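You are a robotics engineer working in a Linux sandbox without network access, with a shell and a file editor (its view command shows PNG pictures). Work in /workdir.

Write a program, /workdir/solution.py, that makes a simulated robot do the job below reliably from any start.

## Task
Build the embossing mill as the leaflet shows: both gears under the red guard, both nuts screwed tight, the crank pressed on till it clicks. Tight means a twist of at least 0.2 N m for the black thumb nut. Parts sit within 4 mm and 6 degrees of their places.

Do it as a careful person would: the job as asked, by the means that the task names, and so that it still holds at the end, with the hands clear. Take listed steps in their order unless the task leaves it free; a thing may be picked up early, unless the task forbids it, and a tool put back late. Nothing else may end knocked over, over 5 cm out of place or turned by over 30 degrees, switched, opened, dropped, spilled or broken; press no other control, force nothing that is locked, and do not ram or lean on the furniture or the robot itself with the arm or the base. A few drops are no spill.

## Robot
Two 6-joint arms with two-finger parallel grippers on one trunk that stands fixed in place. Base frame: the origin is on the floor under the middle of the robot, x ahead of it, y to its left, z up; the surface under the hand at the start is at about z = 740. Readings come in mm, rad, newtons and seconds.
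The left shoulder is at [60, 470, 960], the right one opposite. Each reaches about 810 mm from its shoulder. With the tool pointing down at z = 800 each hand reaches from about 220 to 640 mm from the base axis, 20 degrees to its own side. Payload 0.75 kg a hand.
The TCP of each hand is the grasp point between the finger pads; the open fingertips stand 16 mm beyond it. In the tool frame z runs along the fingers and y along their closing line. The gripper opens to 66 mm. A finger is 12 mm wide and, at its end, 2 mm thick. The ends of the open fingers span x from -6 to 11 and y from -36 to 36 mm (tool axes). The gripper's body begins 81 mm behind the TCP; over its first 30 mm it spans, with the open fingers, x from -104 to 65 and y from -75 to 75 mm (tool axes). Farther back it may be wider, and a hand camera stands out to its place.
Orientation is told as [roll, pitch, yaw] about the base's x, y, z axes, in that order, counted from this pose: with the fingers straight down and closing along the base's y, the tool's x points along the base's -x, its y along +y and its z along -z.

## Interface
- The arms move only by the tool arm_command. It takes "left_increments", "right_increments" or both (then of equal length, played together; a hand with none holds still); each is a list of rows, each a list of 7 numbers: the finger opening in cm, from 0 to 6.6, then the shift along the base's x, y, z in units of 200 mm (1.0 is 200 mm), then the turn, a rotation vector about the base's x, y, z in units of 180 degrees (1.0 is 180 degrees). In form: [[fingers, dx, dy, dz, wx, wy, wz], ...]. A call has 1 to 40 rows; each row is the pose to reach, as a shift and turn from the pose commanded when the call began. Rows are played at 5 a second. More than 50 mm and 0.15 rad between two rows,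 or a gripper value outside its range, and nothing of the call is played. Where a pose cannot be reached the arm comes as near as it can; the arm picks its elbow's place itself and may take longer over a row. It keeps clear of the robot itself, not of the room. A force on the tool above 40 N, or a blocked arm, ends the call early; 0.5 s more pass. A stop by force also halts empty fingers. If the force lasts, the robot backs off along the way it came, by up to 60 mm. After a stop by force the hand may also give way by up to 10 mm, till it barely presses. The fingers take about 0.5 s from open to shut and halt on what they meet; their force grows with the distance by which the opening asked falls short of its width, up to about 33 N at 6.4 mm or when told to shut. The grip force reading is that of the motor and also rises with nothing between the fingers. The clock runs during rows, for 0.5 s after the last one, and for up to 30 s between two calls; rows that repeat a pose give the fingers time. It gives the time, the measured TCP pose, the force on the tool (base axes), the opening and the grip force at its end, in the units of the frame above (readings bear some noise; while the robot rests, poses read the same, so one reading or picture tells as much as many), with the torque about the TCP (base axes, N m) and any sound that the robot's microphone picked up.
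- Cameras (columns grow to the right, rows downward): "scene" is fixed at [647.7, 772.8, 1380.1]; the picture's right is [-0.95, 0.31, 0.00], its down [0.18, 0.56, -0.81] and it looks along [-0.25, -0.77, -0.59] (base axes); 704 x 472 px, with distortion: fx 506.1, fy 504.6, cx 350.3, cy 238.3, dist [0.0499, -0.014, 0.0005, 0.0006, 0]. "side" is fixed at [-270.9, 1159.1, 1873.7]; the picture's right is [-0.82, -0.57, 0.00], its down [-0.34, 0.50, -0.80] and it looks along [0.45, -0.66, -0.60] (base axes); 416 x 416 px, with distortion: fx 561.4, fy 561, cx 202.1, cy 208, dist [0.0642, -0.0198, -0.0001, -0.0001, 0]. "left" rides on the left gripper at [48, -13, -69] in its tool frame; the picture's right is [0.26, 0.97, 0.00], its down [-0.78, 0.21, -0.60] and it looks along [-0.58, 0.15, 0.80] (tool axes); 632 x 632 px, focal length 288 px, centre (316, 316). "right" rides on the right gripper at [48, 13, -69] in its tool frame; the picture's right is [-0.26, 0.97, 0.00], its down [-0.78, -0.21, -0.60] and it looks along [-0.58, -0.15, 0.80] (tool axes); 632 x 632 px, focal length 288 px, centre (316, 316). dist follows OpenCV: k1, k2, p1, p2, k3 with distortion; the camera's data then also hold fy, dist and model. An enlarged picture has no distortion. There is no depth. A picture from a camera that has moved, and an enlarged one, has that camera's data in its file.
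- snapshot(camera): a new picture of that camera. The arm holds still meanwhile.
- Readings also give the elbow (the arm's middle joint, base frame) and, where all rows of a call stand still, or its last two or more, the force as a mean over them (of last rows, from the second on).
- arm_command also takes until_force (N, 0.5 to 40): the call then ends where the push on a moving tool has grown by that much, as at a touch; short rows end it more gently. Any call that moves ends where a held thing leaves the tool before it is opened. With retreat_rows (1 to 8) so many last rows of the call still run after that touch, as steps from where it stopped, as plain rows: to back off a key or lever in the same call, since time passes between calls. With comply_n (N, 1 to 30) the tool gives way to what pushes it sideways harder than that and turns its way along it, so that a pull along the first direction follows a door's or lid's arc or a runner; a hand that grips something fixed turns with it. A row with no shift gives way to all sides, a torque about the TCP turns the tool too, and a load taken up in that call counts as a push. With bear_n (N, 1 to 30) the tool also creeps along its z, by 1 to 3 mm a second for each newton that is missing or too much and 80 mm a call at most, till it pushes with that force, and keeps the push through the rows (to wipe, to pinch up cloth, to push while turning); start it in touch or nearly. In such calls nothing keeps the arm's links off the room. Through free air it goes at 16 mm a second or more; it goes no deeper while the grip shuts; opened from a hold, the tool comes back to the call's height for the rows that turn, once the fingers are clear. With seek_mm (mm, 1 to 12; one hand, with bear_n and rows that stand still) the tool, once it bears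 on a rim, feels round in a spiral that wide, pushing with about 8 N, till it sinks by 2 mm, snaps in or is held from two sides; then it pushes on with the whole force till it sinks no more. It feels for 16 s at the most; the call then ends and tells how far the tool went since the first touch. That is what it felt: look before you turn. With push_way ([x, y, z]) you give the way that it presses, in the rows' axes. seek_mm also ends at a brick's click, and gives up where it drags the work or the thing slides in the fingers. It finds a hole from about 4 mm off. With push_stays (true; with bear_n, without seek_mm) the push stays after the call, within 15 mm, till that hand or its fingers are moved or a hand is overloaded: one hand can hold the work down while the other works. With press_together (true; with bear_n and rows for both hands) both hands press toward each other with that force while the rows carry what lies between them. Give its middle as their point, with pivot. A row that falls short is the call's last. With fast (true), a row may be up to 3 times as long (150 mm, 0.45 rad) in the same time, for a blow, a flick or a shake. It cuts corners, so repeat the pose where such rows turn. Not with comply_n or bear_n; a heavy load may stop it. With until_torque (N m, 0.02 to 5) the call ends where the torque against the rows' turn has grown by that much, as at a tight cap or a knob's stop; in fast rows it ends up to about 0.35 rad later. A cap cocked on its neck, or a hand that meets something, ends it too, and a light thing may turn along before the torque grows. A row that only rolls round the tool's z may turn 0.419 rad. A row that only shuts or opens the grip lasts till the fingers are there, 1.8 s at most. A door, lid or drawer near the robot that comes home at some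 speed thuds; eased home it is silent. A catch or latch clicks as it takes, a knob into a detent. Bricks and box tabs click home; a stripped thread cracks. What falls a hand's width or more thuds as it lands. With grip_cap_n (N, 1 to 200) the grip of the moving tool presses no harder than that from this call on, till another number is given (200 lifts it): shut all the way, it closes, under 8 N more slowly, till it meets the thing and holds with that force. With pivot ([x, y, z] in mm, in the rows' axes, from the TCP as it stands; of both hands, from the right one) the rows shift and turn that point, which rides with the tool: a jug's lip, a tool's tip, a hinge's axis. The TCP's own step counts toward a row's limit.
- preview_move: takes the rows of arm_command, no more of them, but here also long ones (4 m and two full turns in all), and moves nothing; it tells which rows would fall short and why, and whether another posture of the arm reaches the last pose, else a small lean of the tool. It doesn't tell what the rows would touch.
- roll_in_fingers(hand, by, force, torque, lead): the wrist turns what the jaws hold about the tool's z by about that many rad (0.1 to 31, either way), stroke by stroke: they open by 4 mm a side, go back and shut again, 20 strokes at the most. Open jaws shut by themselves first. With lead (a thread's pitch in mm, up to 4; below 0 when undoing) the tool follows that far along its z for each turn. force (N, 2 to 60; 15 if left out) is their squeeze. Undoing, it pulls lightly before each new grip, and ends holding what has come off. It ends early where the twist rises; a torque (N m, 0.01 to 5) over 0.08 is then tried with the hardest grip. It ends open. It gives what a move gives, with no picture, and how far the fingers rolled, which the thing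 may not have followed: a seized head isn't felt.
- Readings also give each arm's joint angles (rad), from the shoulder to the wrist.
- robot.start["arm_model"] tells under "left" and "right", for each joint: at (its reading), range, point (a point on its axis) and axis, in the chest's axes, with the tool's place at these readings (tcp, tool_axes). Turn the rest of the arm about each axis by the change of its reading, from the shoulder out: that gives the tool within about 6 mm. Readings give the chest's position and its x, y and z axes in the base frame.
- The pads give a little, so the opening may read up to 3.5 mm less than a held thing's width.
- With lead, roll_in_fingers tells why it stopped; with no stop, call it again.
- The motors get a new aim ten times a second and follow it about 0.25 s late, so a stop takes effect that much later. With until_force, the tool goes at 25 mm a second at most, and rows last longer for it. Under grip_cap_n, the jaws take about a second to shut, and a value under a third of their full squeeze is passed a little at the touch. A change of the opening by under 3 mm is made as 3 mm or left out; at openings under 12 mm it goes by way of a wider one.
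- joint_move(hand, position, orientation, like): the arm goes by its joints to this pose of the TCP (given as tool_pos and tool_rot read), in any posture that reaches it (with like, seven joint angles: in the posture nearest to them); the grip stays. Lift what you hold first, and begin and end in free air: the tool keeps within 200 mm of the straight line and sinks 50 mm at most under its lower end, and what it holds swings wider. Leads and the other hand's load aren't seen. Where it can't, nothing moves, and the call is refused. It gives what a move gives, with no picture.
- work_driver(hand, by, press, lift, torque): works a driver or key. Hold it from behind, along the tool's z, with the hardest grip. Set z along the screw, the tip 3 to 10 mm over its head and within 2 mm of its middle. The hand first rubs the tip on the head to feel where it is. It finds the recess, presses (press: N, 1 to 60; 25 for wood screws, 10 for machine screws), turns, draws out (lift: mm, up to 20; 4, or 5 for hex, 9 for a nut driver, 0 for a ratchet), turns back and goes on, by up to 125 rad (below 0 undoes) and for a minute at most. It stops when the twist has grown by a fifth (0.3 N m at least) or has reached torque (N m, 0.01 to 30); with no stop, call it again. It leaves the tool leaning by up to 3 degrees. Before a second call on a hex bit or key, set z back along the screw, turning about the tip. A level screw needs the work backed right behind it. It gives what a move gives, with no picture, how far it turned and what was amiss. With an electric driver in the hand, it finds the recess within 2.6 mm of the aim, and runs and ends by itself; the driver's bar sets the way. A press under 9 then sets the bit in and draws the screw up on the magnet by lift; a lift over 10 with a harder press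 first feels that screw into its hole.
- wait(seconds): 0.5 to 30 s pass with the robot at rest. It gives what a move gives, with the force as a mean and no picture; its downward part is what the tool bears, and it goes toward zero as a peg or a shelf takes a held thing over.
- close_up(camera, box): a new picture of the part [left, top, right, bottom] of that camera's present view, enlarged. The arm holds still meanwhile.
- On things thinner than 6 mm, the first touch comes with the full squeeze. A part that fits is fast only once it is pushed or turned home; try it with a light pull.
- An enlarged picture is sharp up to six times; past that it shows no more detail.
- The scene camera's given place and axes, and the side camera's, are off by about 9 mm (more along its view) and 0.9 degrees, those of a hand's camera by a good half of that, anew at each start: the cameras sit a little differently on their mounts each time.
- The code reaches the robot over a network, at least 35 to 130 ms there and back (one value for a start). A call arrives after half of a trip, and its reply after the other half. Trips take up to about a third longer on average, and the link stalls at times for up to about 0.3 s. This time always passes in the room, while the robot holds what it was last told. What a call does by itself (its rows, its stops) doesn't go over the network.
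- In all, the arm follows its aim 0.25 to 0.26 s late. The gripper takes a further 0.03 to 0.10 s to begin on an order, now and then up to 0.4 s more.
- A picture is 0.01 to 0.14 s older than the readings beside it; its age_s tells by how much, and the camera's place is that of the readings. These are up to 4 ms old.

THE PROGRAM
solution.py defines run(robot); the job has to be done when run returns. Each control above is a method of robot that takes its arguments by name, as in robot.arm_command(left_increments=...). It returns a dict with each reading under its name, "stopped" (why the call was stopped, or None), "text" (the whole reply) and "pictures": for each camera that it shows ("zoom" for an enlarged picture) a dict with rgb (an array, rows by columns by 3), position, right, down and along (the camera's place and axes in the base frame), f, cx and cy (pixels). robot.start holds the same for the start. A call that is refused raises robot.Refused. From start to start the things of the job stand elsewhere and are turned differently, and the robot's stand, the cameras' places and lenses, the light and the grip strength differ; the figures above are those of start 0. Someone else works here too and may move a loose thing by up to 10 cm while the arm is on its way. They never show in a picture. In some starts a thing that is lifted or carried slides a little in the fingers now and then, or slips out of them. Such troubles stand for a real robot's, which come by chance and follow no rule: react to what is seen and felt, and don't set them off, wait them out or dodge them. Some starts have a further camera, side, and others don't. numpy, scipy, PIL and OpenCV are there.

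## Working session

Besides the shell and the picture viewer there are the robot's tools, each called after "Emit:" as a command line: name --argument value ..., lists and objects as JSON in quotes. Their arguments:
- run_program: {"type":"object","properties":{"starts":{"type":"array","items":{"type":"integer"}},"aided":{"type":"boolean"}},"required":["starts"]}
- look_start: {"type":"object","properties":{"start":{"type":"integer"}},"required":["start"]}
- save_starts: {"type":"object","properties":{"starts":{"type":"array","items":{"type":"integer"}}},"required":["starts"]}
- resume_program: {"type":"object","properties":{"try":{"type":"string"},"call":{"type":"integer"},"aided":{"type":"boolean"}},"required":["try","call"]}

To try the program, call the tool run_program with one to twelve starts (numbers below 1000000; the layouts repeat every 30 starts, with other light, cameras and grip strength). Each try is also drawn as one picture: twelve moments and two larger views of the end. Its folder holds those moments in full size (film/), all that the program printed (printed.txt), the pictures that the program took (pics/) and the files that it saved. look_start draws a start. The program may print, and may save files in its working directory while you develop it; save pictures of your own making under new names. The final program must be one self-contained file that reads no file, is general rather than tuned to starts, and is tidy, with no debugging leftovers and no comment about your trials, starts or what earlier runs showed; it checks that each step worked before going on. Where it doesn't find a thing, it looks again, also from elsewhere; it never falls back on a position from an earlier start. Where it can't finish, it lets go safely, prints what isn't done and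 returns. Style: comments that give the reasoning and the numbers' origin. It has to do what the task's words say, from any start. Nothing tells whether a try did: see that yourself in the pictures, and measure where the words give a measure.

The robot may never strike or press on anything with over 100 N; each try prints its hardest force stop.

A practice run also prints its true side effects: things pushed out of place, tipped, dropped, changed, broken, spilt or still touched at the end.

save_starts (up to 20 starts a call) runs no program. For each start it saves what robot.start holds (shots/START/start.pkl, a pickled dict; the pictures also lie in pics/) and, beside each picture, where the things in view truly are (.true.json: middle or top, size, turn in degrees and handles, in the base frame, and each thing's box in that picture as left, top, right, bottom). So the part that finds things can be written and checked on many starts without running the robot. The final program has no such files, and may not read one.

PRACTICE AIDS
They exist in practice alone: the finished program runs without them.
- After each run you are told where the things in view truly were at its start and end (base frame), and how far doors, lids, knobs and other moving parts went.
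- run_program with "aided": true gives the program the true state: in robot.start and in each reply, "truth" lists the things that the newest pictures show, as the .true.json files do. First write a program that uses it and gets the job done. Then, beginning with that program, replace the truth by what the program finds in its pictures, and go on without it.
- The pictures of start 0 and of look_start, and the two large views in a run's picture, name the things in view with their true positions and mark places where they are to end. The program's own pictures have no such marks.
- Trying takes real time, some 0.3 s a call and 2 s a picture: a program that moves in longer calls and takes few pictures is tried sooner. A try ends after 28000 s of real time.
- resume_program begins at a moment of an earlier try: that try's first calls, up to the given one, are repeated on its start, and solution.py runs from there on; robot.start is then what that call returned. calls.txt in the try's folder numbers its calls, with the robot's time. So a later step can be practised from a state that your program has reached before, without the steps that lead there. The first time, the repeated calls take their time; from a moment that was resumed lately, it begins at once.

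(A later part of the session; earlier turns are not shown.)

```bash
cd /workdir; cat src/d_vision.py src/e_arm.py
```

```text
# ----------------------------------------------------------------------------------------
# Pictures: fitting the edges of a shape to one picture. Poses here are in the camera's frame
# (x to the picture's right, y down, z along the view).
# ----------------------------------------------------------------------------------------

class Picture:
    """An undistorted picture with its lens data."""

    def __init__(self, rgb, f, cx, cy):
        self.rgb, self.f = rgb, float(f)
        self.centre = np.array([cx, cy]) - 0.5      # the given centre counts from a pixel's corner
        self.size = np.array(rgb.shape[1::-1])
        self._levels = {}

    def level(self, shrink):
        """The picture made smaller, in logarithms so that edges in dark parts count as well."""
        if shrink not in self._levels:
            image = self.rgb.astype(np.float32)
            if shrink > 1:
                image = cv2.resize(image, None, fx=1 / shrink, fy=1 / shrink, interpolation=cv2.INTER_AREA)
            self._levels[shrink] = np.log(cv2.GaussianBlur(image, (0, 0), 0.8 if shrink == 1 else 0.5) + 25)
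        return self._levels[shrink]

    def forget(self):
        self._levels.clear()

    def project(self, P):
        return P[..., :2] / np.maximum(P[..., 2:], 1.0) * self.f + self.centre

    def rays(self, uv):
        uv = (np.asarray(uv, float) - self.centre) / self.f
        return np.concatenate([uv, np.ones_like(uv[..., :1])], -1)

    def holds(self, uv, border=0):
        return ((uv >= border) & (uv <= self.size - 1 - border)).all(-1)

    def edge_strength(self, uv, normal, reach, shrink):
        """Colour change across each edge sample, at -reach to +reach small pixels from it."""
        steps = np.arange(-reach - 1, reach + 2)[None, :, None]
        line = ((uv + 0.5) / shrink - 0.5)[:, None] + normal[:, None] * steps
        side = (normal[:, ::-1] * (1.5, -1.5))[:, None]
        image = self.level(shrink)
        rows = [cv2.remap(image, (line + k * side).astype(np.float32), None, cv2.INTER_LINEAR,
                          borderMode=cv2.BORDER_REPLICATE) for k in (-1, 0, 1)]
        mean = sum(rows) / 3
        across = np.linalg.norm(mean[:, 2:] - mean[:, :-2], axis=2) / 2
        lengthwise = np.linalg.norm(rows[2] - rows[0], axis=2)[:, 1:-1] / 3
        return across, lengthwise


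def outline(shape, T, picture, blockers=()):
    """The edge samples in view: indices, points in the camera's frame, pixels and normals."""
    index = shape.visible_edges(inv(T)[:3, 3])
    P = apply(T, shape.points[index])
    keep = (P[:, 2] > 15) & picture.holds(picture.project(P), 3)
    for other, place, grow in blockers:
        if keep.any():
            back = inv(place)
            keep[keep] = ~other.hides(apply(back, P[keep]), back[:3, 3], grow)
    along = shape.along[index] @ T[:3, :3].T
    flat = along[:, :2] - P[:, :2] / P[:, 2:] * along[:, 2:]
    keep &= np.linalg.norm(flat, axis=1) > 0.2
    P, flat = P[keep], unit(flat[keep])
    return index[keep], P, picture.project(P), flat[:, ::-1] * (1, -1)


def edge_candidates(picture, uv, normal, reach, shrink):
    """The three clearest edges near each sample: offsets in pixels, and how sure each is."""
    across, lengthwise = picture.edge_strength(uv, normal, reach, shrink)
    left, mid, right = across[:, :-2], across[:, 1:-1], across[:, 2:]
    # 0.03 is the log change per pixel of wood grain and soft shadows; real edges are well above.
    sure = (mid ** 2 - 2 * lengthwise[:, 1:-1] ** 2).clip(0, None) / (mid ** 2 + 0.03 ** 2)
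    sure = np.where((mid >= left) & (mid > right), sure * (0.6 + 0.4 * mid / (mid.max(1, keepdims=True) + 1e-9)), 0)
    offset = np.arange(-reach + 1, reach) + ((left - right) / np.minimum(2 * (left - 2 * mid + right), -1e-9)).clip(-1, 1)
    best = np.argsort(-sure, axis=1)[:, :3]
    return np.take_along_axis(offset, best, 1) * shrink, np.take_along_axis(sure, best, 1)


class Fit:
    """A pose found in a picture: `info` is what the picture alone tells (inverse covariance)."""

    def __init__(self, T, info, score, count):
        self.T, self.info, self.score, self.count = T, info, score, count
        self.cov = None


def fit_edges(shape, T, picture, prior, cov, blockers=(), reach_mm=3.0):
    """Moves the shape from T till its edges lie on the picture's, held lightly to `prior`."""
    scale = picture.f / max(apply(T, shape.middle)[2], 30.0)
    held = np.linalg.inv(cov)
    finest = max(1.0, 0.12 * scale)
    sigma = max(reach_mm * scale / 2, finest)
    fit = Fit(T, np.zeros((6, 6)), 0.0, 0)
    last = 0
    while last < 2:
        last += sigma <= finest
        shrink = 4 if sigma > 10 else 2 if sigma > 4 or scale > 9 else 1
        index, P, uv, normal = outline(shape, T, picture, blockers)
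        if len(index) < 8:
            return Fit(T, np.zeros((6, 6)), 0.0, 0)
        offset, sure = edge_candidates(picture, uv, normal, int(2.5 * sigma / shrink) + 3, shrink)
        push = np.c_[normal, -(normal * P[:, :2]).sum(1) / P[:, 2]] * (picture.f / P[:, 2:])
        J = np.c_[push, np.cross(P - T[:3, 3], push)]
        start, d = change(prior, T), np.zeros(6)
        for _ in range(4):
            miss = offset - (J @ d)[:, None]
            near = sure * np.exp(-0.5 * (miss / sigma) ** 2)
            weight = near * near.max(1, keepdims=True) / (near.sum(1, keepdims=True) + 1e-9)
            # Neighbouring samples err alike, so each counts as a third of one.
            weight = weight / (3 * sigma ** 2)
            info = (J * weight.sum(1)[:, None]).T @ J
            d = np.linalg.solve(info + held, J.T @ (weight * offset).sum(1) - held @ start)
        T = nudge(T, d)
        fit = Fit(T, info, float(near.max(1).mean()), len(index))
        sigma = max(sigma * 0.6, finest)
    return fit


class EdgeMap:
    """For each pixel of a part of a picture, how well an edge of each of 12 directions fits."""

    def __init__(self, picture, centre, half, shrink):
        self.shrink = shrink
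        n = int(half / shrink) + 1
        self.corner = np.round((centre + 0.5) / shrink - 0.5).astype(int) - n
        M = np.float32([[1, 0, -self.corner[0]], [0, 1, -self.corner[1]]])
        image = cv2.warpAffine(picture.level(shrink), M, (2 * n + 1, 2 * n + 1), borderMode=cv2.BORDER_REPLICATE)
        gx, gy = (cv2.Scharr(image, -1, *d) / 32 for d in ((1, 0), (0, 1)))
        xx, yy, xy = (gx * gx).sum(2), (gy * gy).sum(2), (gx * gy).sum(2)
        angle = np.arctan2(2 * xy, xx - yy)
        energy = np.hypot(xx - yy, 2 * xy)
        crest = energy / (cv2.dilate(energy, np.ones((3, 3))) + 1e-9)
        strength = energy / (energy + 0.045 ** 2) * crest
        self.maps = np.empty((12,) + energy.shape, np.float32)
        for k in range(12):
            match = strength * np.exp(5 * (np.cos(angle - k * np.pi / 6) - 1))
            self.maps[k] = cv2.GaussianBlur(cv2.dilate(match, np.ones((2, 2))), (0, 0), 0.8)
        self.maps -= 0.5 * self.maps.mean(0)

    def scan(self, uv, normal, reach):
        """Mean fit of the samples for every shift up to `reach` small pixels."""
        cell = np.round((uv + 0.5) / self.shrink).astype(int) - self.corner - reach
        turn = np.round(np.arctan2(normal[:, 1], normal[:, 0]) * 12 / np.pi).astype(int) % 12
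        windows = np.lib.stride_tricks.sliding_window_view(self.maps, (2 * reach + 1,) * 2, (1, 2))
        ok = ((cell >= 0) & (cell < windows.shape[1])).all(1)
        return windows[turn[ok], cell[ok, 1], cell[ok, 0]].sum(0) / max(len(uv), 1)


def search(shape, guesses, picture, reach_mm, blockers=(), keep=3):
    """Slides each guessed pose over the picture; gives the best few as (match, pose)."""
    middle = np.mean([apply(T, shape.middle) for T in guesses], 0)
    scale = picture.f / max(middle[2], 30.0)
    # The shape is matched at about 25 to 50 small pixels from its middle to its rim.
    shrink = int(np.clip(round(scale * min(shape.radius / 24, 1.6)), 1, 8))
    reach = int(reach_mm * scale / shrink) + 1
    edges = EdgeMap(picture, picture.project(middle), min((1.5 * shape.radius + reach_mm + 8) * scale, 900), shrink)
    found = []
    for T in guesses:
        _, _, uv, normal = outline(shape, T, picture, blockers)
        if len(uv) < 8:
            continue
        thin = slice(None, None, len(uv) // 130 + 1)
        match = edges.scan(uv[thin], normal[thin], reach)
        v, u = np.unravel_index(match.argmax(), match.shape)
        at = apply(T, shape.middle)
        R = rot_exp(np.cross(unit(at), unit(picture.rays(picture.project(at) + np.array([u - reach, v - reach]) * shrink))))
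        found.append((float(match[v, u]), pose(R=R) @ T))
    return sorted(found, key=lambda m: -m[0])[:keep]
# ----------------------------------------------------------------------------------------
# One arm: its linkage, what its readings get wrong, and its moves.
# ----------------------------------------------------------------------------------------

REAL_JOINTS = [0, 1, 3, 4, 5, 6]            # the third of the seven readings is a fixed joint
UPPER_ARM = np.array([59.5, 0, 300.0])      # link lengths as in robot.start["arm_model"]
FOREARM, HAND_LENGTH = 300.0, 199.8
DOWN = np.diag([-1.0, 1.0, -1.0])           # the tool's axes at roll, pitch and yaw 0


class Linkage:
    def __init__(self, name, start):
        model = start['arm_model'][name]
        self.sign = -1 if name == 'left' else 1
        self.shoulder = np.add(start['chest position'], model['point'][1]).round()
        self.low, self.high = np.array(model['range'])[REAL_JOINTS].T

    def frames(self, q):
        """The tool's pose, with each joint's axis and a point on it."""
        s = self.sign
        R1 = rot_z(s * q[0])
        R2 = R1 @ rot_y(q[1])
        R3 = R2 @ rot_y(q[2])
        R4 = R3 @ rot_z(s * q[3])
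        R6 = R4 @ rot_y(q[4]) @ rot_z(s * q[5])
        elbow = self.shoulder + R2 @ UPPER_ARM
        wrist = elbow + FOREARM * R3[:, 2]
        axes = np.array([s * UP, R1[:, 1], R1[:, 1], s * R3[:, 2], R4[:, 1], s * R6[:, 2]])
        points = np.array([self.shoulder, self.shoulder, elbow, wrist, wrist, wrist])
        return pose(wrist + HAND_LENGTH * R6[:, 2], R6), axes, points

    def forward(self, q):
        return self.frames(q)[0]

    def jacobian(self, q):
        T, axes, points = self.frames(q)
        return np.c_[np.cross(axes, T[:3, 3] - points), axes].T

    def inverse(self, T):
        """Joint angles (elbow up) for one pose or a stack of them; nan where it is too far."""
        R, w = T[..., :3, :3], T[..., :3, 3] - HAND_LENGTH * T[..., :3, 2] - self.shoulder
        upper, offset = norm(UPPER_ARM), np.arctan2(UPPER_ARM[0], UPPER_ARM[2])
        cosine = ((w * w).sum(-1) - upper ** 2 - FOREARM ** 2) / (2 * upper * FOREARM)
        bend = np.arccos(np.where(abs(cosine) <= 1, cosine, np.nan))
        heading = np.arctan2(w[..., 1], w[..., 0])
        lift = (np.arctan2(np.hypot(w[..., 0], w[..., 1]), w[..., 2]) - offset
                - np.arctan2(FOREARM * np.sin(bend), upper + FOREARM * np.cos(bend)))
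        pitch = lift + bend + offset
        c, s = np.cos(heading), np.sin(heading)
        forearm = np.stack([np.stack([c * np.cos(pitch), s * np.cos(pitch), -np.sin(pitch)], -1),
                            np.stack([-s, c, 0 * c], -1),
                            np.stack([c * np.sin(pitch), s * np.sin(pitch), np.cos(pitch)], -1)], -2)
        M = forearm @ R
        return np.stack([self.sign * heading, lift, bend + offset, self.sign * np.arctan2(M[..., 1, 2], M[..., 0, 2]),
                         np.arccos(M[..., 2, 2].clip(-1, 1)), self.sign * np.arctan2(M[..., 2, 1], -M[..., 2, 0])], -1)


# The joints' springiness (N m per rad), from how far the tool gives under known pushes.
STIFFNESS = np.array([170.0, 300.0, 500.0, 100.0, 300.0, 30.0])
# What the readings get wrong, as standard deviations over many pictures of a standing thing:
# six joint zeros (rad), the shoulder's place (mm) and its lean about x and y (rad).
READING_ERRORS = np.array([0.015, 0.007, 0.007, 0.065, 0.04, 0.035, 8, 8, 2, 0.006, 0.006])
ENCODER_NOISE = 0.0006          # rad: 4096 counts a turn, read to three decimals
ROW_MM, ROW_RAD = 46.0, 0.14    # just under the limits between two rows


def read_pose(position, angles):
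    return pose(position, Rotation.from_euler('xyz', angles).as_matrix() @ DOWN)


def camera_pose(data):
    return pose(data['position'], Rotation.from_matrix(np.c_[data['right'], data['down'], data['along']]).as_matrix())


class Setback(Exception):
    """A step did not work out; the job looks again and plans anew."""


class Arm(Linkage):
    def __init__(self, robot, name):
        super().__init__(name, robot.start)
        self.robot, self.name = robot, name
        self.errors = np.zeros(11)
        self.held = self.hold = None    # the thing in the fingers, and its pose in the tool's frame
        self.resistance = np.zeros(3)   # N, a force on the tool that the next move has to overcome
        self.hold_score = 0.0           # how well that pose fitted the last picture of it
        self.opening, self.squeeze = FULL_GAP, 200      # what is asked of the fingers
        self.trim = np.zeros(6)         # what the model of the joints' lag has missed of late
        self.clicks = 0                 # how often a catch was heard while this arm moved
        self.read(robot.start)
        self.aim = self.q - self.lag(self.q, 0)
        read = read_pose(robot.start[name + '_tool_pos'], robot.start[name + '_tool_rot'])
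        self.told_mount = inv(read) @ camera_pose(robot.start['pictures'][name])
        self.told_mount[:3, 3] = (48, 13 * self.sign, -69)
        self.mount = self.told_mount

    def read(self, reply):
        self.q = np.array(reply[self.name + '_joint angles'])[REAL_JOINTS]
        self.gap = reply[self.name + '_finger_gap']
        self.force = np.array(reply[self.name + '_wrist_force'])
        self.twist = reply[self.name + '_wrist_torque'][2]
        self.clicks += any('heard' in line and ('snap' in line or 'click' in line) for line in reply['text'].splitlines())
        self.reply = reply
        return reply

    # --- where the hand truly is ---

    def footing(self, errors):
        R = rot_x(errors[9]) @ rot_y(errors[10])
        return pose(self.shoulder + errors[6:9] - R @ self.shoulder, R)

    def tool(self, q=None, errors=None):
        """The tool's true pose at these joint readings."""
        errors = self.errors if errors is None else errors
        return self.footing(errors) @ self.forward((self.q if q is None else q) + errors[:6])

    def solve(self, T):
        """The joint readings at which the tool truly has this pose (or these poses)."""
        q = self.inverse(inv(self.footing(self.errors)) @ T) - self.errors[:6]
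        q[..., 5] = wrap(q[..., 5])
        return q

    # --- moving ---

    def lag(self, q, way):
        """Reading minus command for joints at rest after moving `way` (-1 to 1 for each).

        The numbers are fitted to free moves: a sag with the weight on each joint, and a band
        of friction that the joint has to be pulled across whenever it turns round.
        """
        T, axes, points = self.frames(q)
        elbow, wrist = points[2], points[3]
        masses = ((0.8, 0.35 * self.shoulder + 0.65 * elbow, 1), (0.73, 0.475 * elbow + 0.525 * wrist, 2),
                  (0.715, apply(T, (-7, 0, -117)), 5))
        own = sum(np.cross(at - points, -9.81e-3 * kg * UP) * (np.arange(6) <= last)[:, None] for kg, at, last in masses)
        own = (own * axes).sum(1)
        load = self.resistance - UP * (self.held.kind.weight if self.held else 0.0)
        held = (np.cross(T[:3, 3] - points, load / 1000) * axes).sum(1)
        sag = np.array([0, 2.75 + 3.3 * own[1], 6, 13 * own[3], 0, 0]) / 1000 + held / STIFFNESS
        band = np.array([2.7, 10.0 + 1.8 * (own[1] + held[1]), 6.5, 2.5, 4.2, 3.0]) / 1000
        return sag - band * way + self.trim

    def play(self, aims, **options):
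        """Sends joint commands as rows. Gives the reason of a stop, or None."""
        for first in range(0, len(aims), 40):
            start = self.forward(self.aim)
            steps = [change(start, self.forward(aim)) for aim in aims[first:first + 40]]
            rows = [[self.opening / 10, *(d[:3] / 200), *(d[3:] / np.pi)] for d in steps]
            reply = self.read(self.robot.arm_command(**{self.name + '_increments': rows}, **options))
            self.aim = aims[first:first + 40][-1]
            if reply['stopped']:
                self.aim = self.q.copy()
                return reply['stopped']
        return None

    def row_size(self, a, b):
        """How many rows it takes at the least from one joint command to the next."""
        d = change(self.forward(a), self.forward(b))
        return max(norm(d[:3]) / ROW_MM, norm(d[3:]) / ROW_RAD, abs(b - a).max() / 0.2)

    def follow(self, path, hold=2, fast=False, **options):
        """Goes through these joint readings, a row for each, leading each joint by its lag."""
        if np.isnan(path).any():
            raise Setback('out of reach')
        aims, at, way = [], self.q, np.zeros(6)
        for q in path:
            moves = abs(q - at) > 0.001
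            way, at = np.where(moves, np.sign(q - at), way), np.where(moves, q, at)
            aim = (q - self.lag(q, way)).clip(self.low + 0.02, self.high - 0.02)
            before = aims[-1] if aims else self.aim
            size = sum(self.row_size(before + (aim - before) * t, before + (aim - before) * (t + 0.5)) for t in (0, 0.5))
            n = int(size / (3 if fast else 1) * 1.05) + 1
            aims += [before + (aim - before) * (k + 1) / n for k in range(n)]
        # A joint left at the edge of its band would creep on, so the command ends in the middle.
        aims += [aims[-1]] * hold + [path[-1] - self.lag(path[-1], 0)]
        self.way = way
        return self.play(aims, fast=fast, **options)

    def retrim(self, q):
        """After a move through free air to `q`. A third of the miss is bias, the rest is chance."""
        self.trim = (self.trim + (self.q - q) / 3).clip(-0.04, 0.04)

    def swing(self, goals, fast=False):
        """Goes by the joints through these readings, easing in and out."""
        stops = [self.q] + list(goals)
        knots = np.r_[0, np.cumsum([sum(self.row_size(a + (b - a) * t, a + (b - a) * (t + 0.25)) for t in np.arange(4) / 4)
                                    for a, b in zip(stops, stops[1:])])]
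        n = int(knots[-1] / (2.2 if fast else 0.8)) + 2
        t = np.arange(1, n + 1) / n
        along = knots[-1] * (t - 0.04 * np.sin(2 * np.pi * t))
        return self.follow(np.array([np.interp(along, knots, column) for column in np.transpose(stops)]).T, fast=fast)

    def line(self, T, step_mm=15.0, start=None):
        """Joint readings along the straight line to pose T."""
        start = self.tool() if start is None else start
        d = change(start, T)
        n = int(max(norm(d[:3]) / step_mm, norm(d[3:]) / 0.1)) + 1
        path = self.solve(np.array([nudge(start, d * (k + 1) / n) for k in range(n)]))
        path[:, 5] = self.q[5] + np.cumsum(wrap(np.diff(np.r_[self.q[5], path[:, 5]])))
        return path

    def settle(self, T, mm, tries=2):
        """Goes straight to T, and steps again till the readings are that near. Gives the miss."""
        for _ in range(tries):
            path = self.line(T)
            stopped = self.follow(path)
            miss = change(self.tool(), T)
            if norm(miss[:3]) < 8:
                self.retrim(path[-1])
            note('settle', miss[:3], miss[3:] / DEG, (self.q - self.solve(T)) * 1000, stopped or '')
            if stopped or (norm(miss[:3]) < mm and norm(miss[3:]) < 0.01 * mm):
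                break
        return miss

    def grip(self, opening, newtons=200):
        """Opens or shuts the fingers; 200 N stands for their full squeeze."""
        options = {} if newtons == self.squeeze else {'grip_cap_n': newtons}
        self.opening, self.squeeze = opening, newtons
        return self.play([self.aim] * 2, **options)

    def rest(self):
        """Sets the command anew to where the arm is: stops and feeling moves leave it unknown."""
        self.jump(self.q - self.lag(self.q, 0))

    def jump(self, aim):
        """Lets the robot go by its own path to a joint command."""
        self.aim, T = aim, self.forward(aim)
        angles = Rotation.from_matrix(T[:3, :3] @ DOWN).as_euler('xyz')
        self.read(self.robot.joint_move(hand=self.name, position=list(T[:3, 3]), orientation=list(angles),
                                        like=list(np.insert(self.aim, 2, 0))))
```

```bash
cd /workdir; cat src/f_calibration.py src/g_kinds.py src/h_room.py
```

```text
# ----------------------------------------------------------------------------------------
# Looking through a hand camera, and learning from what it shows where the hands truly are.
# ----------------------------------------------------------------------------------------

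class View(Picture):
    """A hand camera's picture, with the joint readings and the opening when it was taken."""

    def __init__(self, arm, data):
        super().__init__(data['rgb'], data['f'], data['cx'], data['cy'])
        self.arm, self.gap = arm, arm.gap
        self.q = arm.inverse(camera_pose(data) @ inv(arm.told_mount))
        self.q[5] = arm.q[5] + wrap(self.q[5] - arm.q[5])

    def camera(self, errors=None):
        return self.arm.tool(self.q, errors) @ self.arm.mount

    def shows(self, points):
        """The share of these points of the room that lie within the picture."""
        return self.holds(self.project(apply(inv(self.camera()), points))).mean()

    def fingers(self):
        """The fingers as things that hide others."""
        back = inv(self.arm.mount)
        return [(FINGERS[side], back @ pose((0, side * self.gap / 2, 0)), 1.0) for side in (1, -1)]


def whole_view(arm):
    return View(arm, arm.robot.snapshot(camera=arm.name)['pictures'][arm.name])


def close_view(arm, points, margin_mm):
    """An enlarged picture of these points of the room and `margin_mm` round them."""
    wide = arm.robot.start['pictures'][arm.name]
    size = wide['rgb'].shape[0]
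    P = apply(inv(arm.tool() @ arm.mount), points)
    depth = np.maximum(P[:, 2:], 30.0)
    uv = (P[:, :2] / depth * wide['f'] + size / 2).clip(0, size)
    low, high = uv.min(0), uv.max(0)
    half = np.clip((high - low).max() / 2 + margin_mm * wide['f'] / depth.mean(), size / 12, size / 2 - 1)
    centre = ((low + high) / 2).clip(half, size - half)
    box = [int(round(v)) for v in (*(centre - half), *(centre + half))]
    return View(arm, arm.robot.close_up(camera=arm.name, box=box)['pictures']['zoom'])


def find_mount(arm, view):
    """Finds where the camera sits on the hand from the edges of the open fingers."""
    told = inv(arm.told_mount)
    guesses = [shifted(told, (x, y, z)) for z in range(-18, 19, 3) for x in (-8, 0, 8) for y in (-8, 0, 8)]
    fits = [fit_edges(FINGER_EDGES, T, view, told, spread(6, 0.6), reach_mm=2)
            for _, T in search(FINGER_EDGES, guesses, view, 5, keep=4)]
    best = max(fits, key=lambda fit: fit.score)
    arm.mount = inv(best.T)
    return best.score


class Calibration:
    """A Kalman filter over both arms' reading errors and the base's place on the table.

    Every picture of the base tells the camera's pose relative to it, so the base serves as the
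    calibration target; its being flat on the table fixes the height and the lean.
    """

    def __init__(self, arms):
        self.arms = arms
        self.place = np.zeros(3)        # the base's x, y and heading
        self.cov = np.diag(np.r_[READING_ERRORS, READING_ERRORS, 100, 100, 1] ** 2)

    def base(self, place=None):
        x, y, heading = self.place if place is None else place
        return pose((x, y, TABLE_Z), rot_z(heading))

    def loosen(self, mm, deg):
        """The base may have been moved by about this much."""
        self.cov[22:, 22:] += np.diag(np.array([mm, mm, deg * DEG]) ** 2)

    def restart(self, point):
        """All that is known of the base is that it stands within about 20 mm of this point."""
        self.place = np.r_[point[:2], self.place[2]]
        self.cov[22:], self.cov[:, 22:] = 0, 0
        self.loosen(20, 180)

    def expect(self, view):
        """Where the base should show, how that depends on the state, and the encoders' noise."""
        arm = view.arm
        own = np.r_[np.arange(11) + 11 * self.arms.index(arm), 22, 23, 24]

        def seen(x):
            return inv(view.camera(x[:11])) @ self.base(x[11:])

        x = np.r_[arm.errors, self.place]
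        T = seen(x)
        H = np.zeros((6, 25))
        H[:, own] = np.array([change(T, seen(x + step)) for step in 1e-5 * np.eye(14)]).T / 1e-5
        joints = H[:, own[:6]]
        return T, H, joints @ joints.T * ENCODER_NOISE ** 2 + spread(0.15, 0.04)

    def learn(self, view, fit):
        """Takes in a fit of the base."""
        x = start = np.r_[self.arms[0].errors, self.arms[1].errors, self.place]
        for first in (True, False, False, False):
            T, H, noise = self.expect(view)
            miss = change(T, fit.T) + H @ (x - start)
            weight = np.linalg.inv(H @ self.cov @ H.T + noise + np.linalg.inv(fit.info + 1e-9 * np.eye(6)))
            surprise = miss @ weight @ miss
            if first and surprise > 35:        # chance gives about 6, so the base has moved
                note('   SURPRISE', surprise)
                self.loosen(15, 8)
                continue
            gain = self.cov @ H.T @ weight
            x = start + gain @ miss
            self.arms[0].errors, self.arms[1].errors, self.place = x[:11], x[11:22], x[22:]
        self.cov = self.cov - gain @ H @ self.cov
        # The links also bend a little with the posture, so old pictures must count for less.
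        joints = np.arange(6) + 11 * self.arms.index(view.arm)
        self.cov[joints, joints] += 0.0005 ** 2
        self.cov = (self.cov + self.cov.T) / 2
        return surprise

    def fit_base(self, view, blockers, doubt=0.0):
        """The best fit of the base near where the filter expects it, or `doubt` mm farther."""
        T, H, noise = self.expect(view)
        cov = H @ self.cov @ H.T + noise + spread(doubt / 2, doubt / 6)
        shape = SHAPES['base']
        mm, turn = np.sqrt(np.trace(cov[:3, :3])), np.sqrt(T[:3, 2] @ cov[3:, 3:] @ T[:3, 2])
        guesses = [T]
        if mm > 2.5 or turn > 1.5 * DEG:
            n = int(min(2.5 * turn, np.pi) / (4 * DEG))
            guesses = [nudge(T, np.r_[unit(T[:3, 3]) * z, T[:3, 2] * a * 4 * DEG])
                       for a in range(-n, n + 1) for z in ((-10, 0, 10) if mm > 8 else (0,))]
            guesses = [G for _, G in search(shape, guesses, view, min(3 * mm, 60), blockers)] or [T]
        loose = 4 * cov + spread(1.0, 0.5)
        fits = [fit_edges(shape, G, view, T, loose, blockers, reach_mm=np.clip(mm, 2, 5)) for G in guesses]
        best = max(fits, key=lambda fit: fit.score)
        return best if best.score > 0.55 or doubt else self.fit_base(view, blockers, 12.0)
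# ----------------------------------------------------------------------------------------
# How each kind of part can be gripped, how it can lie, and where it belongs.
# ----------------------------------------------------------------------------------------

X, Y = np.eye(3)[:2]
FINGER_SKIN = {side: shape.skin for side, shape in FINGERS.items()}
PALM_SKIN = PALM.skin[np.unique(np.floor(PALM.skin / 11), axis=0, return_index=True)[1]]
# The room that each point of the hand is to keep: none at the tips, 6 mm from the palm on.
HAND_SLACK = (0.06 * (TIP_Z - np.vstack([FINGER_SKIN[1], FINGER_SKIN[-1], PALM_SKIN])[:, 2]) - 1).clip(0, 6)


def hand_points(gap):
    return np.vstack([FINGER_SKIN[1] + Y * gap / 2, FINGER_SKIN[-1] - Y * gap / 2, PALM_SKIN])


def pinches(line, point, width, depth, cost=0.0, low=False, tip_x=TIP_X, sides=32):
    """Grips that close along `line` on `point`, the tips `depth` beyond it, from every side.

    On a `low` part, slanting grips go less deep, for a corner of the tips then hangs lower.
    """
    first = unit(np.cross(line, Y if abs(line[1]) < 1e-6 else X if abs(line[0]) < 1e-6 else UP))
    grips = []
    for k in range(sides):
        along = rot_exp(line * 2 * np.pi * k / sides) @ first
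        tips = point + along * (depth - 5 * low * abs(np.sin(4 * np.pi * k / sides)))
        for y in (line, -line):
            R = np.c_[np.cross(y, along), y, along]
            grips.append((pose(tips - R @ (tip_x, 0, TIP_Z), R), width, cost))
    return grips


def across(axis, point, width, depth, lean, count):
    """Grips across a round body, leaning along its axis by `lean` degrees at the most."""
    lines = [rot_exp(axis * np.pi * k / count) @ Y for k in range(count)]
    return [grip for line in lines for grip in pinches(line, point, width, depth)
            if abs(grip[0][:3, 2] @ axis) <= np.sin(lean * DEG)]


def spins(axis, count):
    return [rot_exp(axis * 2 * np.pi * k / count) for k in range(count)]


def leaning(axis, side, degrees):
    """The way down in the frame of a part that has toppled about `axis`."""
    return rot_exp(axis * side * degrees * DEG) @ -UP


class Kind:
    """grips: tool poses in the part's frame; turns: those that leave it looking the same;
    rests: the ways down in which it can lie; stands: those in which it can be put down."""

    def __init__(self, name, weight, grips, turns, rests, stands):
        self.name, self.shape, self.weight = name, SHAPES[name], weight
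        self.turns, self.rests, self.stands = turns, rests, stands
        self.leans = (0, 18, 36) if self.shape.radius < 30 else (0, 12)
        # The scores of a fit that is believable, and of one that can be trusted by itself.
        # Shiny round parts show their edges less well than the others.
        self.least, self.clear = (0.35, 0.43) if name in ('steel', 'brass', 'crank') else (0.42, 0.55)
        grips = [(G, width, cost) for G, width, cost in grips
                 if self.shape.distance(apply(G, hand_points(width + 4))).min() > 0.8]
        self.grips = np.array([G for G, _, _ in grips])
        self.widths = np.array([width for _, width, _ in grips])
        self.costs = np.array([cost for _, _, cost in grips])

    def apart(self, A, B):
        """How far any corner moves from one pose to the other, turns that don't show left out."""
        corners = apply(A, self.shape.corners)
        return min(np.linalg.norm(apply(B @ pose(R=R), self.shape.corners) - corners, axis=1).max() for R in self.turns)

    def angle(self, A, B):
        """The turn from one pose to the other; for a round part, that of its axis."""
        R = A[:3, :3].T @ B[:3, :3]
        if len(self.turns) > 4:
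            axis = unit(rot_log(self.turns[1]))
            return np.arccos(np.clip(axis @ R @ axis, -1, 1))
        return min(norm(rot_log(R @ turn)) for turn in self.turns)

    def resting(self, down, heading=0.0, at=(0, 0, 0)):
        """Its pose when it lies on a level face at `at`, with the middle over that point."""
        other = X if abs(down[0]) < 0.7 else Y
        x = unit(other - down * (other @ down))
        R = rot_z(heading) @ np.array([x, np.cross(x, down), -down])
        offset = -R @ self.shape.middle
        offset[2] = (self.shape.corners @ down).max()
        return pose(offset + at, R)


def bearing(name, weight, heights, turns, rests):
    """Held by the flanges' faces for fitting; across their edges only to be turned over."""
    grips = [g for z in heights for g in pinches(X, UP * z, 20.8, 1.0, low=name == 'bronze')]
    grips += [g for z in heights[:1] for g in pinches(Y, UP * z, 30.0, 5.0, 0.5, low=True)]
    return Kind(name, weight, grips, turns, rests, rests)


def roller(name, weight, balance):
    return Kind(name, weight, across(X, X * balance, 30.0, 7.0, 35, 12), spins(X, 24), [-UP], [])


def guard():
    grips = [g for z, cost in ((88, 0.0), (78, 0.3)) for g in pinches(Y, np.array([-2.0, 0, z]), 50.0, 3.0, cost)]
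    grips += pinches(Y, np.array([0.0, 0, 52]), 50.0, 3.0, 0.3)
    grips += [g for y in (-19, 19) for z in (60, 80) for g in pinches(X, np.array([0.0, y, z]), 18.8, 3.0, 0.5)]
    return Kind('guard', 0.4, grips, [np.eye(3)], [-UP, -X, X, Y, UP], [-UP, -X, X])


def feed_table():
    grips = [g for y, cost in ((0, 0.0), (-10, 0.1), (10, 0.1), (-16, 0.3), (16, 0.3))
             for g in pinches(X, np.array([0, y, 56.4]), 58.0, 4.5, cost)]
    grips += [g for x in (0, -12, 12) for g in pinches(Y, np.array([x, 0, 56.4]), 44.0, 4.5, 0.1)]
    grips += pinches(Y, UP * 35, 13.5, 3.0, 0.2) + pinches(X, UP * 35, 23.3, 3.0, 0.2)
    # Toppled, it lies on an edge of its top and the end of its stem.
    return Kind('table', 1.0, grips, spins(UP, 2), [-UP, leaning(X, 1, 73.9), leaning(Y, 1, 71.8), UP], [-UP])


def nut():
    """Its axis is kept on the tool's, so that the wrist can turn it."""
    grips = [g for k in range(6) for g in pinches(rot_z(k * np.pi / 6) @ Y, UP * 0, 25.6, 2.5, low=True)]
    return Kind('nut', 0.2, grips, spins(UP, 12), [-UP, UP, X], [-UP, X])


KINDS = {kind.name: kind for kind in (
    Kind('base', 0.0, [g for x in (-POST_X, POST_X) for g in pinches(Y, np.array([x, 0, 42]), 47.8, 0.0)]
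         + [g for x in (-POST_X, POST_X) for y in (-15, 15) for g in pinches(X, np.array([x, y, 30]), 13.4, 0.0, 0.3)],
         [np.eye(3)], [-UP], []),
    bearing('bronze', 0.5, (-3.0,), spins(UP, 2), [-UP, X, Y, UP]),
    bearing('spacer', 0.2, (5.5, -5.5), spins(UP, 2) + [rot_x(np.pi), rot_y(np.pi)], [-UP, X, Y]),
    bearing('white', 0.1, (2.0,), spins(UP, 2), [-UP, X, Y, UP]),
    roller('steel', 4.0, -6.0),
    roller('brass', 4.0, -4.0),
    Kind('plate', 1.0, [g for x in (0, -15, 15, -28, 28) for g in pinches(Y, X * x, 50.0, 4.0, (x / 30) ** 2)],
         spins(UP, 2), [-UP], [-UP]),
    nut(), guard(), feed_table(),
    Kind('crank', 0.6, across(X, X * 7.0, 20.0, 6.0, 35, 12), spins(X, 24), [Y, -Y], [Y, -Y]),
)}


class Seat:
    """A part's place in the mill. It goes in against `way`, and can first touch `rise` out,
    where it has to be lined up within `play`.

    It is let go `early` where the fingers would otherwise meet the roller below. A part with a
    `foot` (half its size along x and y) stands in a socket, and is brought in from outside.
    A part that has to be made fast can sit anywhere within its `run` along that way.
    """

    def __init__(self, kind, position, rise, play=1.0, way=UP, early=0.0, foot=None, run=(0, 0)):
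        self.kind, self.T = KINDS[kind], pose(position)
        self.rise, self.play, self.way, self.early, self.foot, self.run = rise, play, way, early, foot, run
        self.outward = unit(np.multiply(position, (1, 1, 0))) * (foot is not None)
        self.outset = way * (rise + 25) + 30 * self.outward
        self.thing, self.done = None, False


def leaflet():
    """The leaflet's steps 2 to 11. The heights are the slot's floor plus the bearings below."""
    ends = (POST_X, -POST_X)
    steel, brass = SLOT_FLOOR + 14, SLOT_FLOOR + 45
    plate = POST_TOP + 8
    return ([Seat('bronze', (x, 0, steel - 7), POST_TOP - SLOT_FLOOR) for x in ends]
            + [Seat('steel', (0, 0, steel), POST_TOP - steel + 6)]
            + [Seat('spacer', (x, 0, steel + 15.5), POST_TOP - steel) for x in ends]
            + [Seat('brass', (0, 0, brass), POST_TOP - brass + 6)]
            + [Seat('white', (x, 0, brass + 9), POST_TOP - brass, early=7.0) for x in ends]
            + [Seat('plate', (0, 0, POST_TOP + 4), STUD_TOP - POST_TOP)]
            + [Seat('nut', (x, np.sign(x) * STUD_Y, plate + 7), STUD_TOP - plate, 0.7, run=(0, 8)) for x in ends]
            + [Seat('guard', (-66.35, 0, SOCKET_FLOOR), DECK_Z - SOCKET_FLOOR, foot=(9.4, 25.0))]
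            + [Seat('table', (0, y, SOCKET_FLOOR), DECK_Z - SOCKET_FLOOR, foot=(11.6, 6.75))
               for y in (49.95, -49.95)]
            + [Seat('crank', (61, 0, brass), 12.0, 0.6, way=X, run=(-8, 4))])
# ----------------------------------------------------------------------------------------
# The room: where things are, and how the hands keep clear of them.
# ----------------------------------------------------------------------------------------

STAND_X, STAND_Z = 175.0, 845.0     # the robot's own stand juts out over the table this far
BACK_X, SIDE_Y = 820.0, 640.0       # beyond these stand the leaflet's top, walls and shelves
MAT_Z, HOLDER_Z = TABLE_Z + 8, TABLE_Z + 22
FAR = 20.0                          # clearances above this are all the same to us


class Thing:
    """A part or a fixture; `cov` is how well its pose is known."""

    def __init__(self, shape, T, kind=None, cov=None):
        self.shape, self.T, self.kind, self.cov = shape, T, kind, cov
        self.fitted = None          # its pose in the mill's frame, once it is in the mill
        self.origin = T             # where it was last picked up
        self.lost = False           # it was not seen where it should be
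        self.failed = []            # the hand's turns in grips of it that came to nothing

    def centre(self):
        return apply(self.T, self.shape.middle)

    def corners(self):
        return apply(self.T, self.shape.corners)


def furniture_clearance(P):
    x, y, z = P[..., 0], P[..., 1], P[..., 2]
    return np.minimum(np.minimum(z - TABLE_Z, np.maximum(x - STAND_X, z - STAND_Z)),
                      np.minimum(BACK_X - x, np.maximum(SIDE_Y - abs(y), z - 1000)))


def clearance(points, slack, things):
    """The least room between these points (less each one's slack) and the things or furniture."""
    least = min((furniture_clearance(points) - slack).min(), FAR)
    low, high = points.min(0) - FAR, points.max(0) + FAR
    for thing in things:
        centre, shape = thing.centre(), thing.shape
        if norm(centre - centre.clip(low, high)) < shape.radius:
            P = apply(inv(thing.T), points)
            near = (np.maximum(shape.low - P, P - shape.high).max(1) < least + slack)
            if near.any():
                least = min(least, (shape.distance(P[near]) - slack[near]).min())
    return float(least)


def hand_clearance(T, gap, things):
    return clearance(apply(T, hand_points(gap)), HAND_SLACK, things)


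def arm_clearance(arm, q, things):
    """Of the hand, the forearm (35 mm thick each way) and what the hand holds."""
    T = arm.tool(q)
    elbow, wrist = arm.frames(q)[2][2:4]
    points = [apply(T, hand_points(arm.gap)), np.linspace(elbow, wrist, 12)]
    if arm.held:
        points.append(apply(T @ arm.hold, arm.held.shape.skin))
    slack = np.r_[HAND_SLACK, [35.0] * 12, np.zeros(len(points[-1]) if arm.held else 0)]
    return clearance(np.vstack(points), slack, [thing for thing in things if thing is not arm.held])


def raised(q, angle):
    """The shoulder lifts the hand, and the wrist keeps it level as far as its range goes."""
    return q + np.array([0, -angle, 0, 0, min(angle * np.cos(q[3]), max(2.05 - q[4], 0)), 0])


def route(arm, goal, things):
    """Joint readings to go through on the way to `goal`: the lowest way that keeps clear."""
    ends = [arm_clearance(arm, q, things) for q in (arm.q, goal)]
    ways = []
    for first, last in ((0, 0), (0.1, 0.1), (0.2, 0.2), (0.35, 0.35), (0.5, 0.5)):
        top = max(arm.tool(raised(q, a))[2, 3] for q, a in ((arm.q, first), (goal, last)))
        # Both ends go up to the same height, about 450 mm for each radian of the shoulder.
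        stops = [raised(q, max(a, (top - arm.tool(q)[2, 3]) / 450 * (a > 0))) for q, a in ((arm.q, first), (goal, last))]
        stops = [arm.q, goal] if first == 0 else [arm.q, *stops, goal]
        short = 0.0
        for a, b in zip(stops, stops[1:]):
            for t in np.linspace(0, 1, int(4 * arm.row_size(a, b)) + 2)[1:]:
                q = a + (b - a) * t
                near = [end + 12 * arm.row_size(q, e) - 1 for end, e in zip(ends, (arm.q, goal))]
                short = max(short, min(FAR - 2, *near) - arm_clearance(arm, q, things))
        if short <= 0:
            return stops[1:]
        ways.append((short, stops[1:]))
    short, stops = min(ways, key=lambda way: way[0])
    note('   NARROW', short, ends)
    if short > FAR - 4:
        raise Setback('there is no clear way')
    return stops


CELL, CORNER, CELLS = 2.0, np.array([100.0, -650.0]), (400, 650)     # a grid over the table
GROUND_POINTS = np.insert(np.indices(CELLS).transpose(1, 2, 0) * CELL + CORNER, 2, MAT_Z, 2)


def ground_mask(groups):
    """The cells within the outline of any of these groups of points, seen from above."""
    mask = np.zeros(CELLS, np.uint8)
    for points in groups:
        cells = ((points[:, 1::-1] - CORNER[::-1]) / CELL).round().astype(np.int32)
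        cv2.fillConvexPoly(mask, cv2.convexHull(cells), 1)
    return mask > 0


def at_cells(grid, points):
    cells = ((points[..., :2] - CORNER) / CELL).round().astype(int).clip(0, np.array(CELLS) - 1)
    return grid[cells[..., 0], cells[..., 1]]


class Ground:
    """How far each point of the table is from the nearest of these things."""

    def __init__(self, things):
        free = ~ground_mask(thing.corners() for thing in things)
        self.distances = cv2.distanceTransform(free.astype(np.uint8), cv2.DIST_L2, 5) * CELL

    def room(self, points):
        return at_cells(self.distances, points)
```

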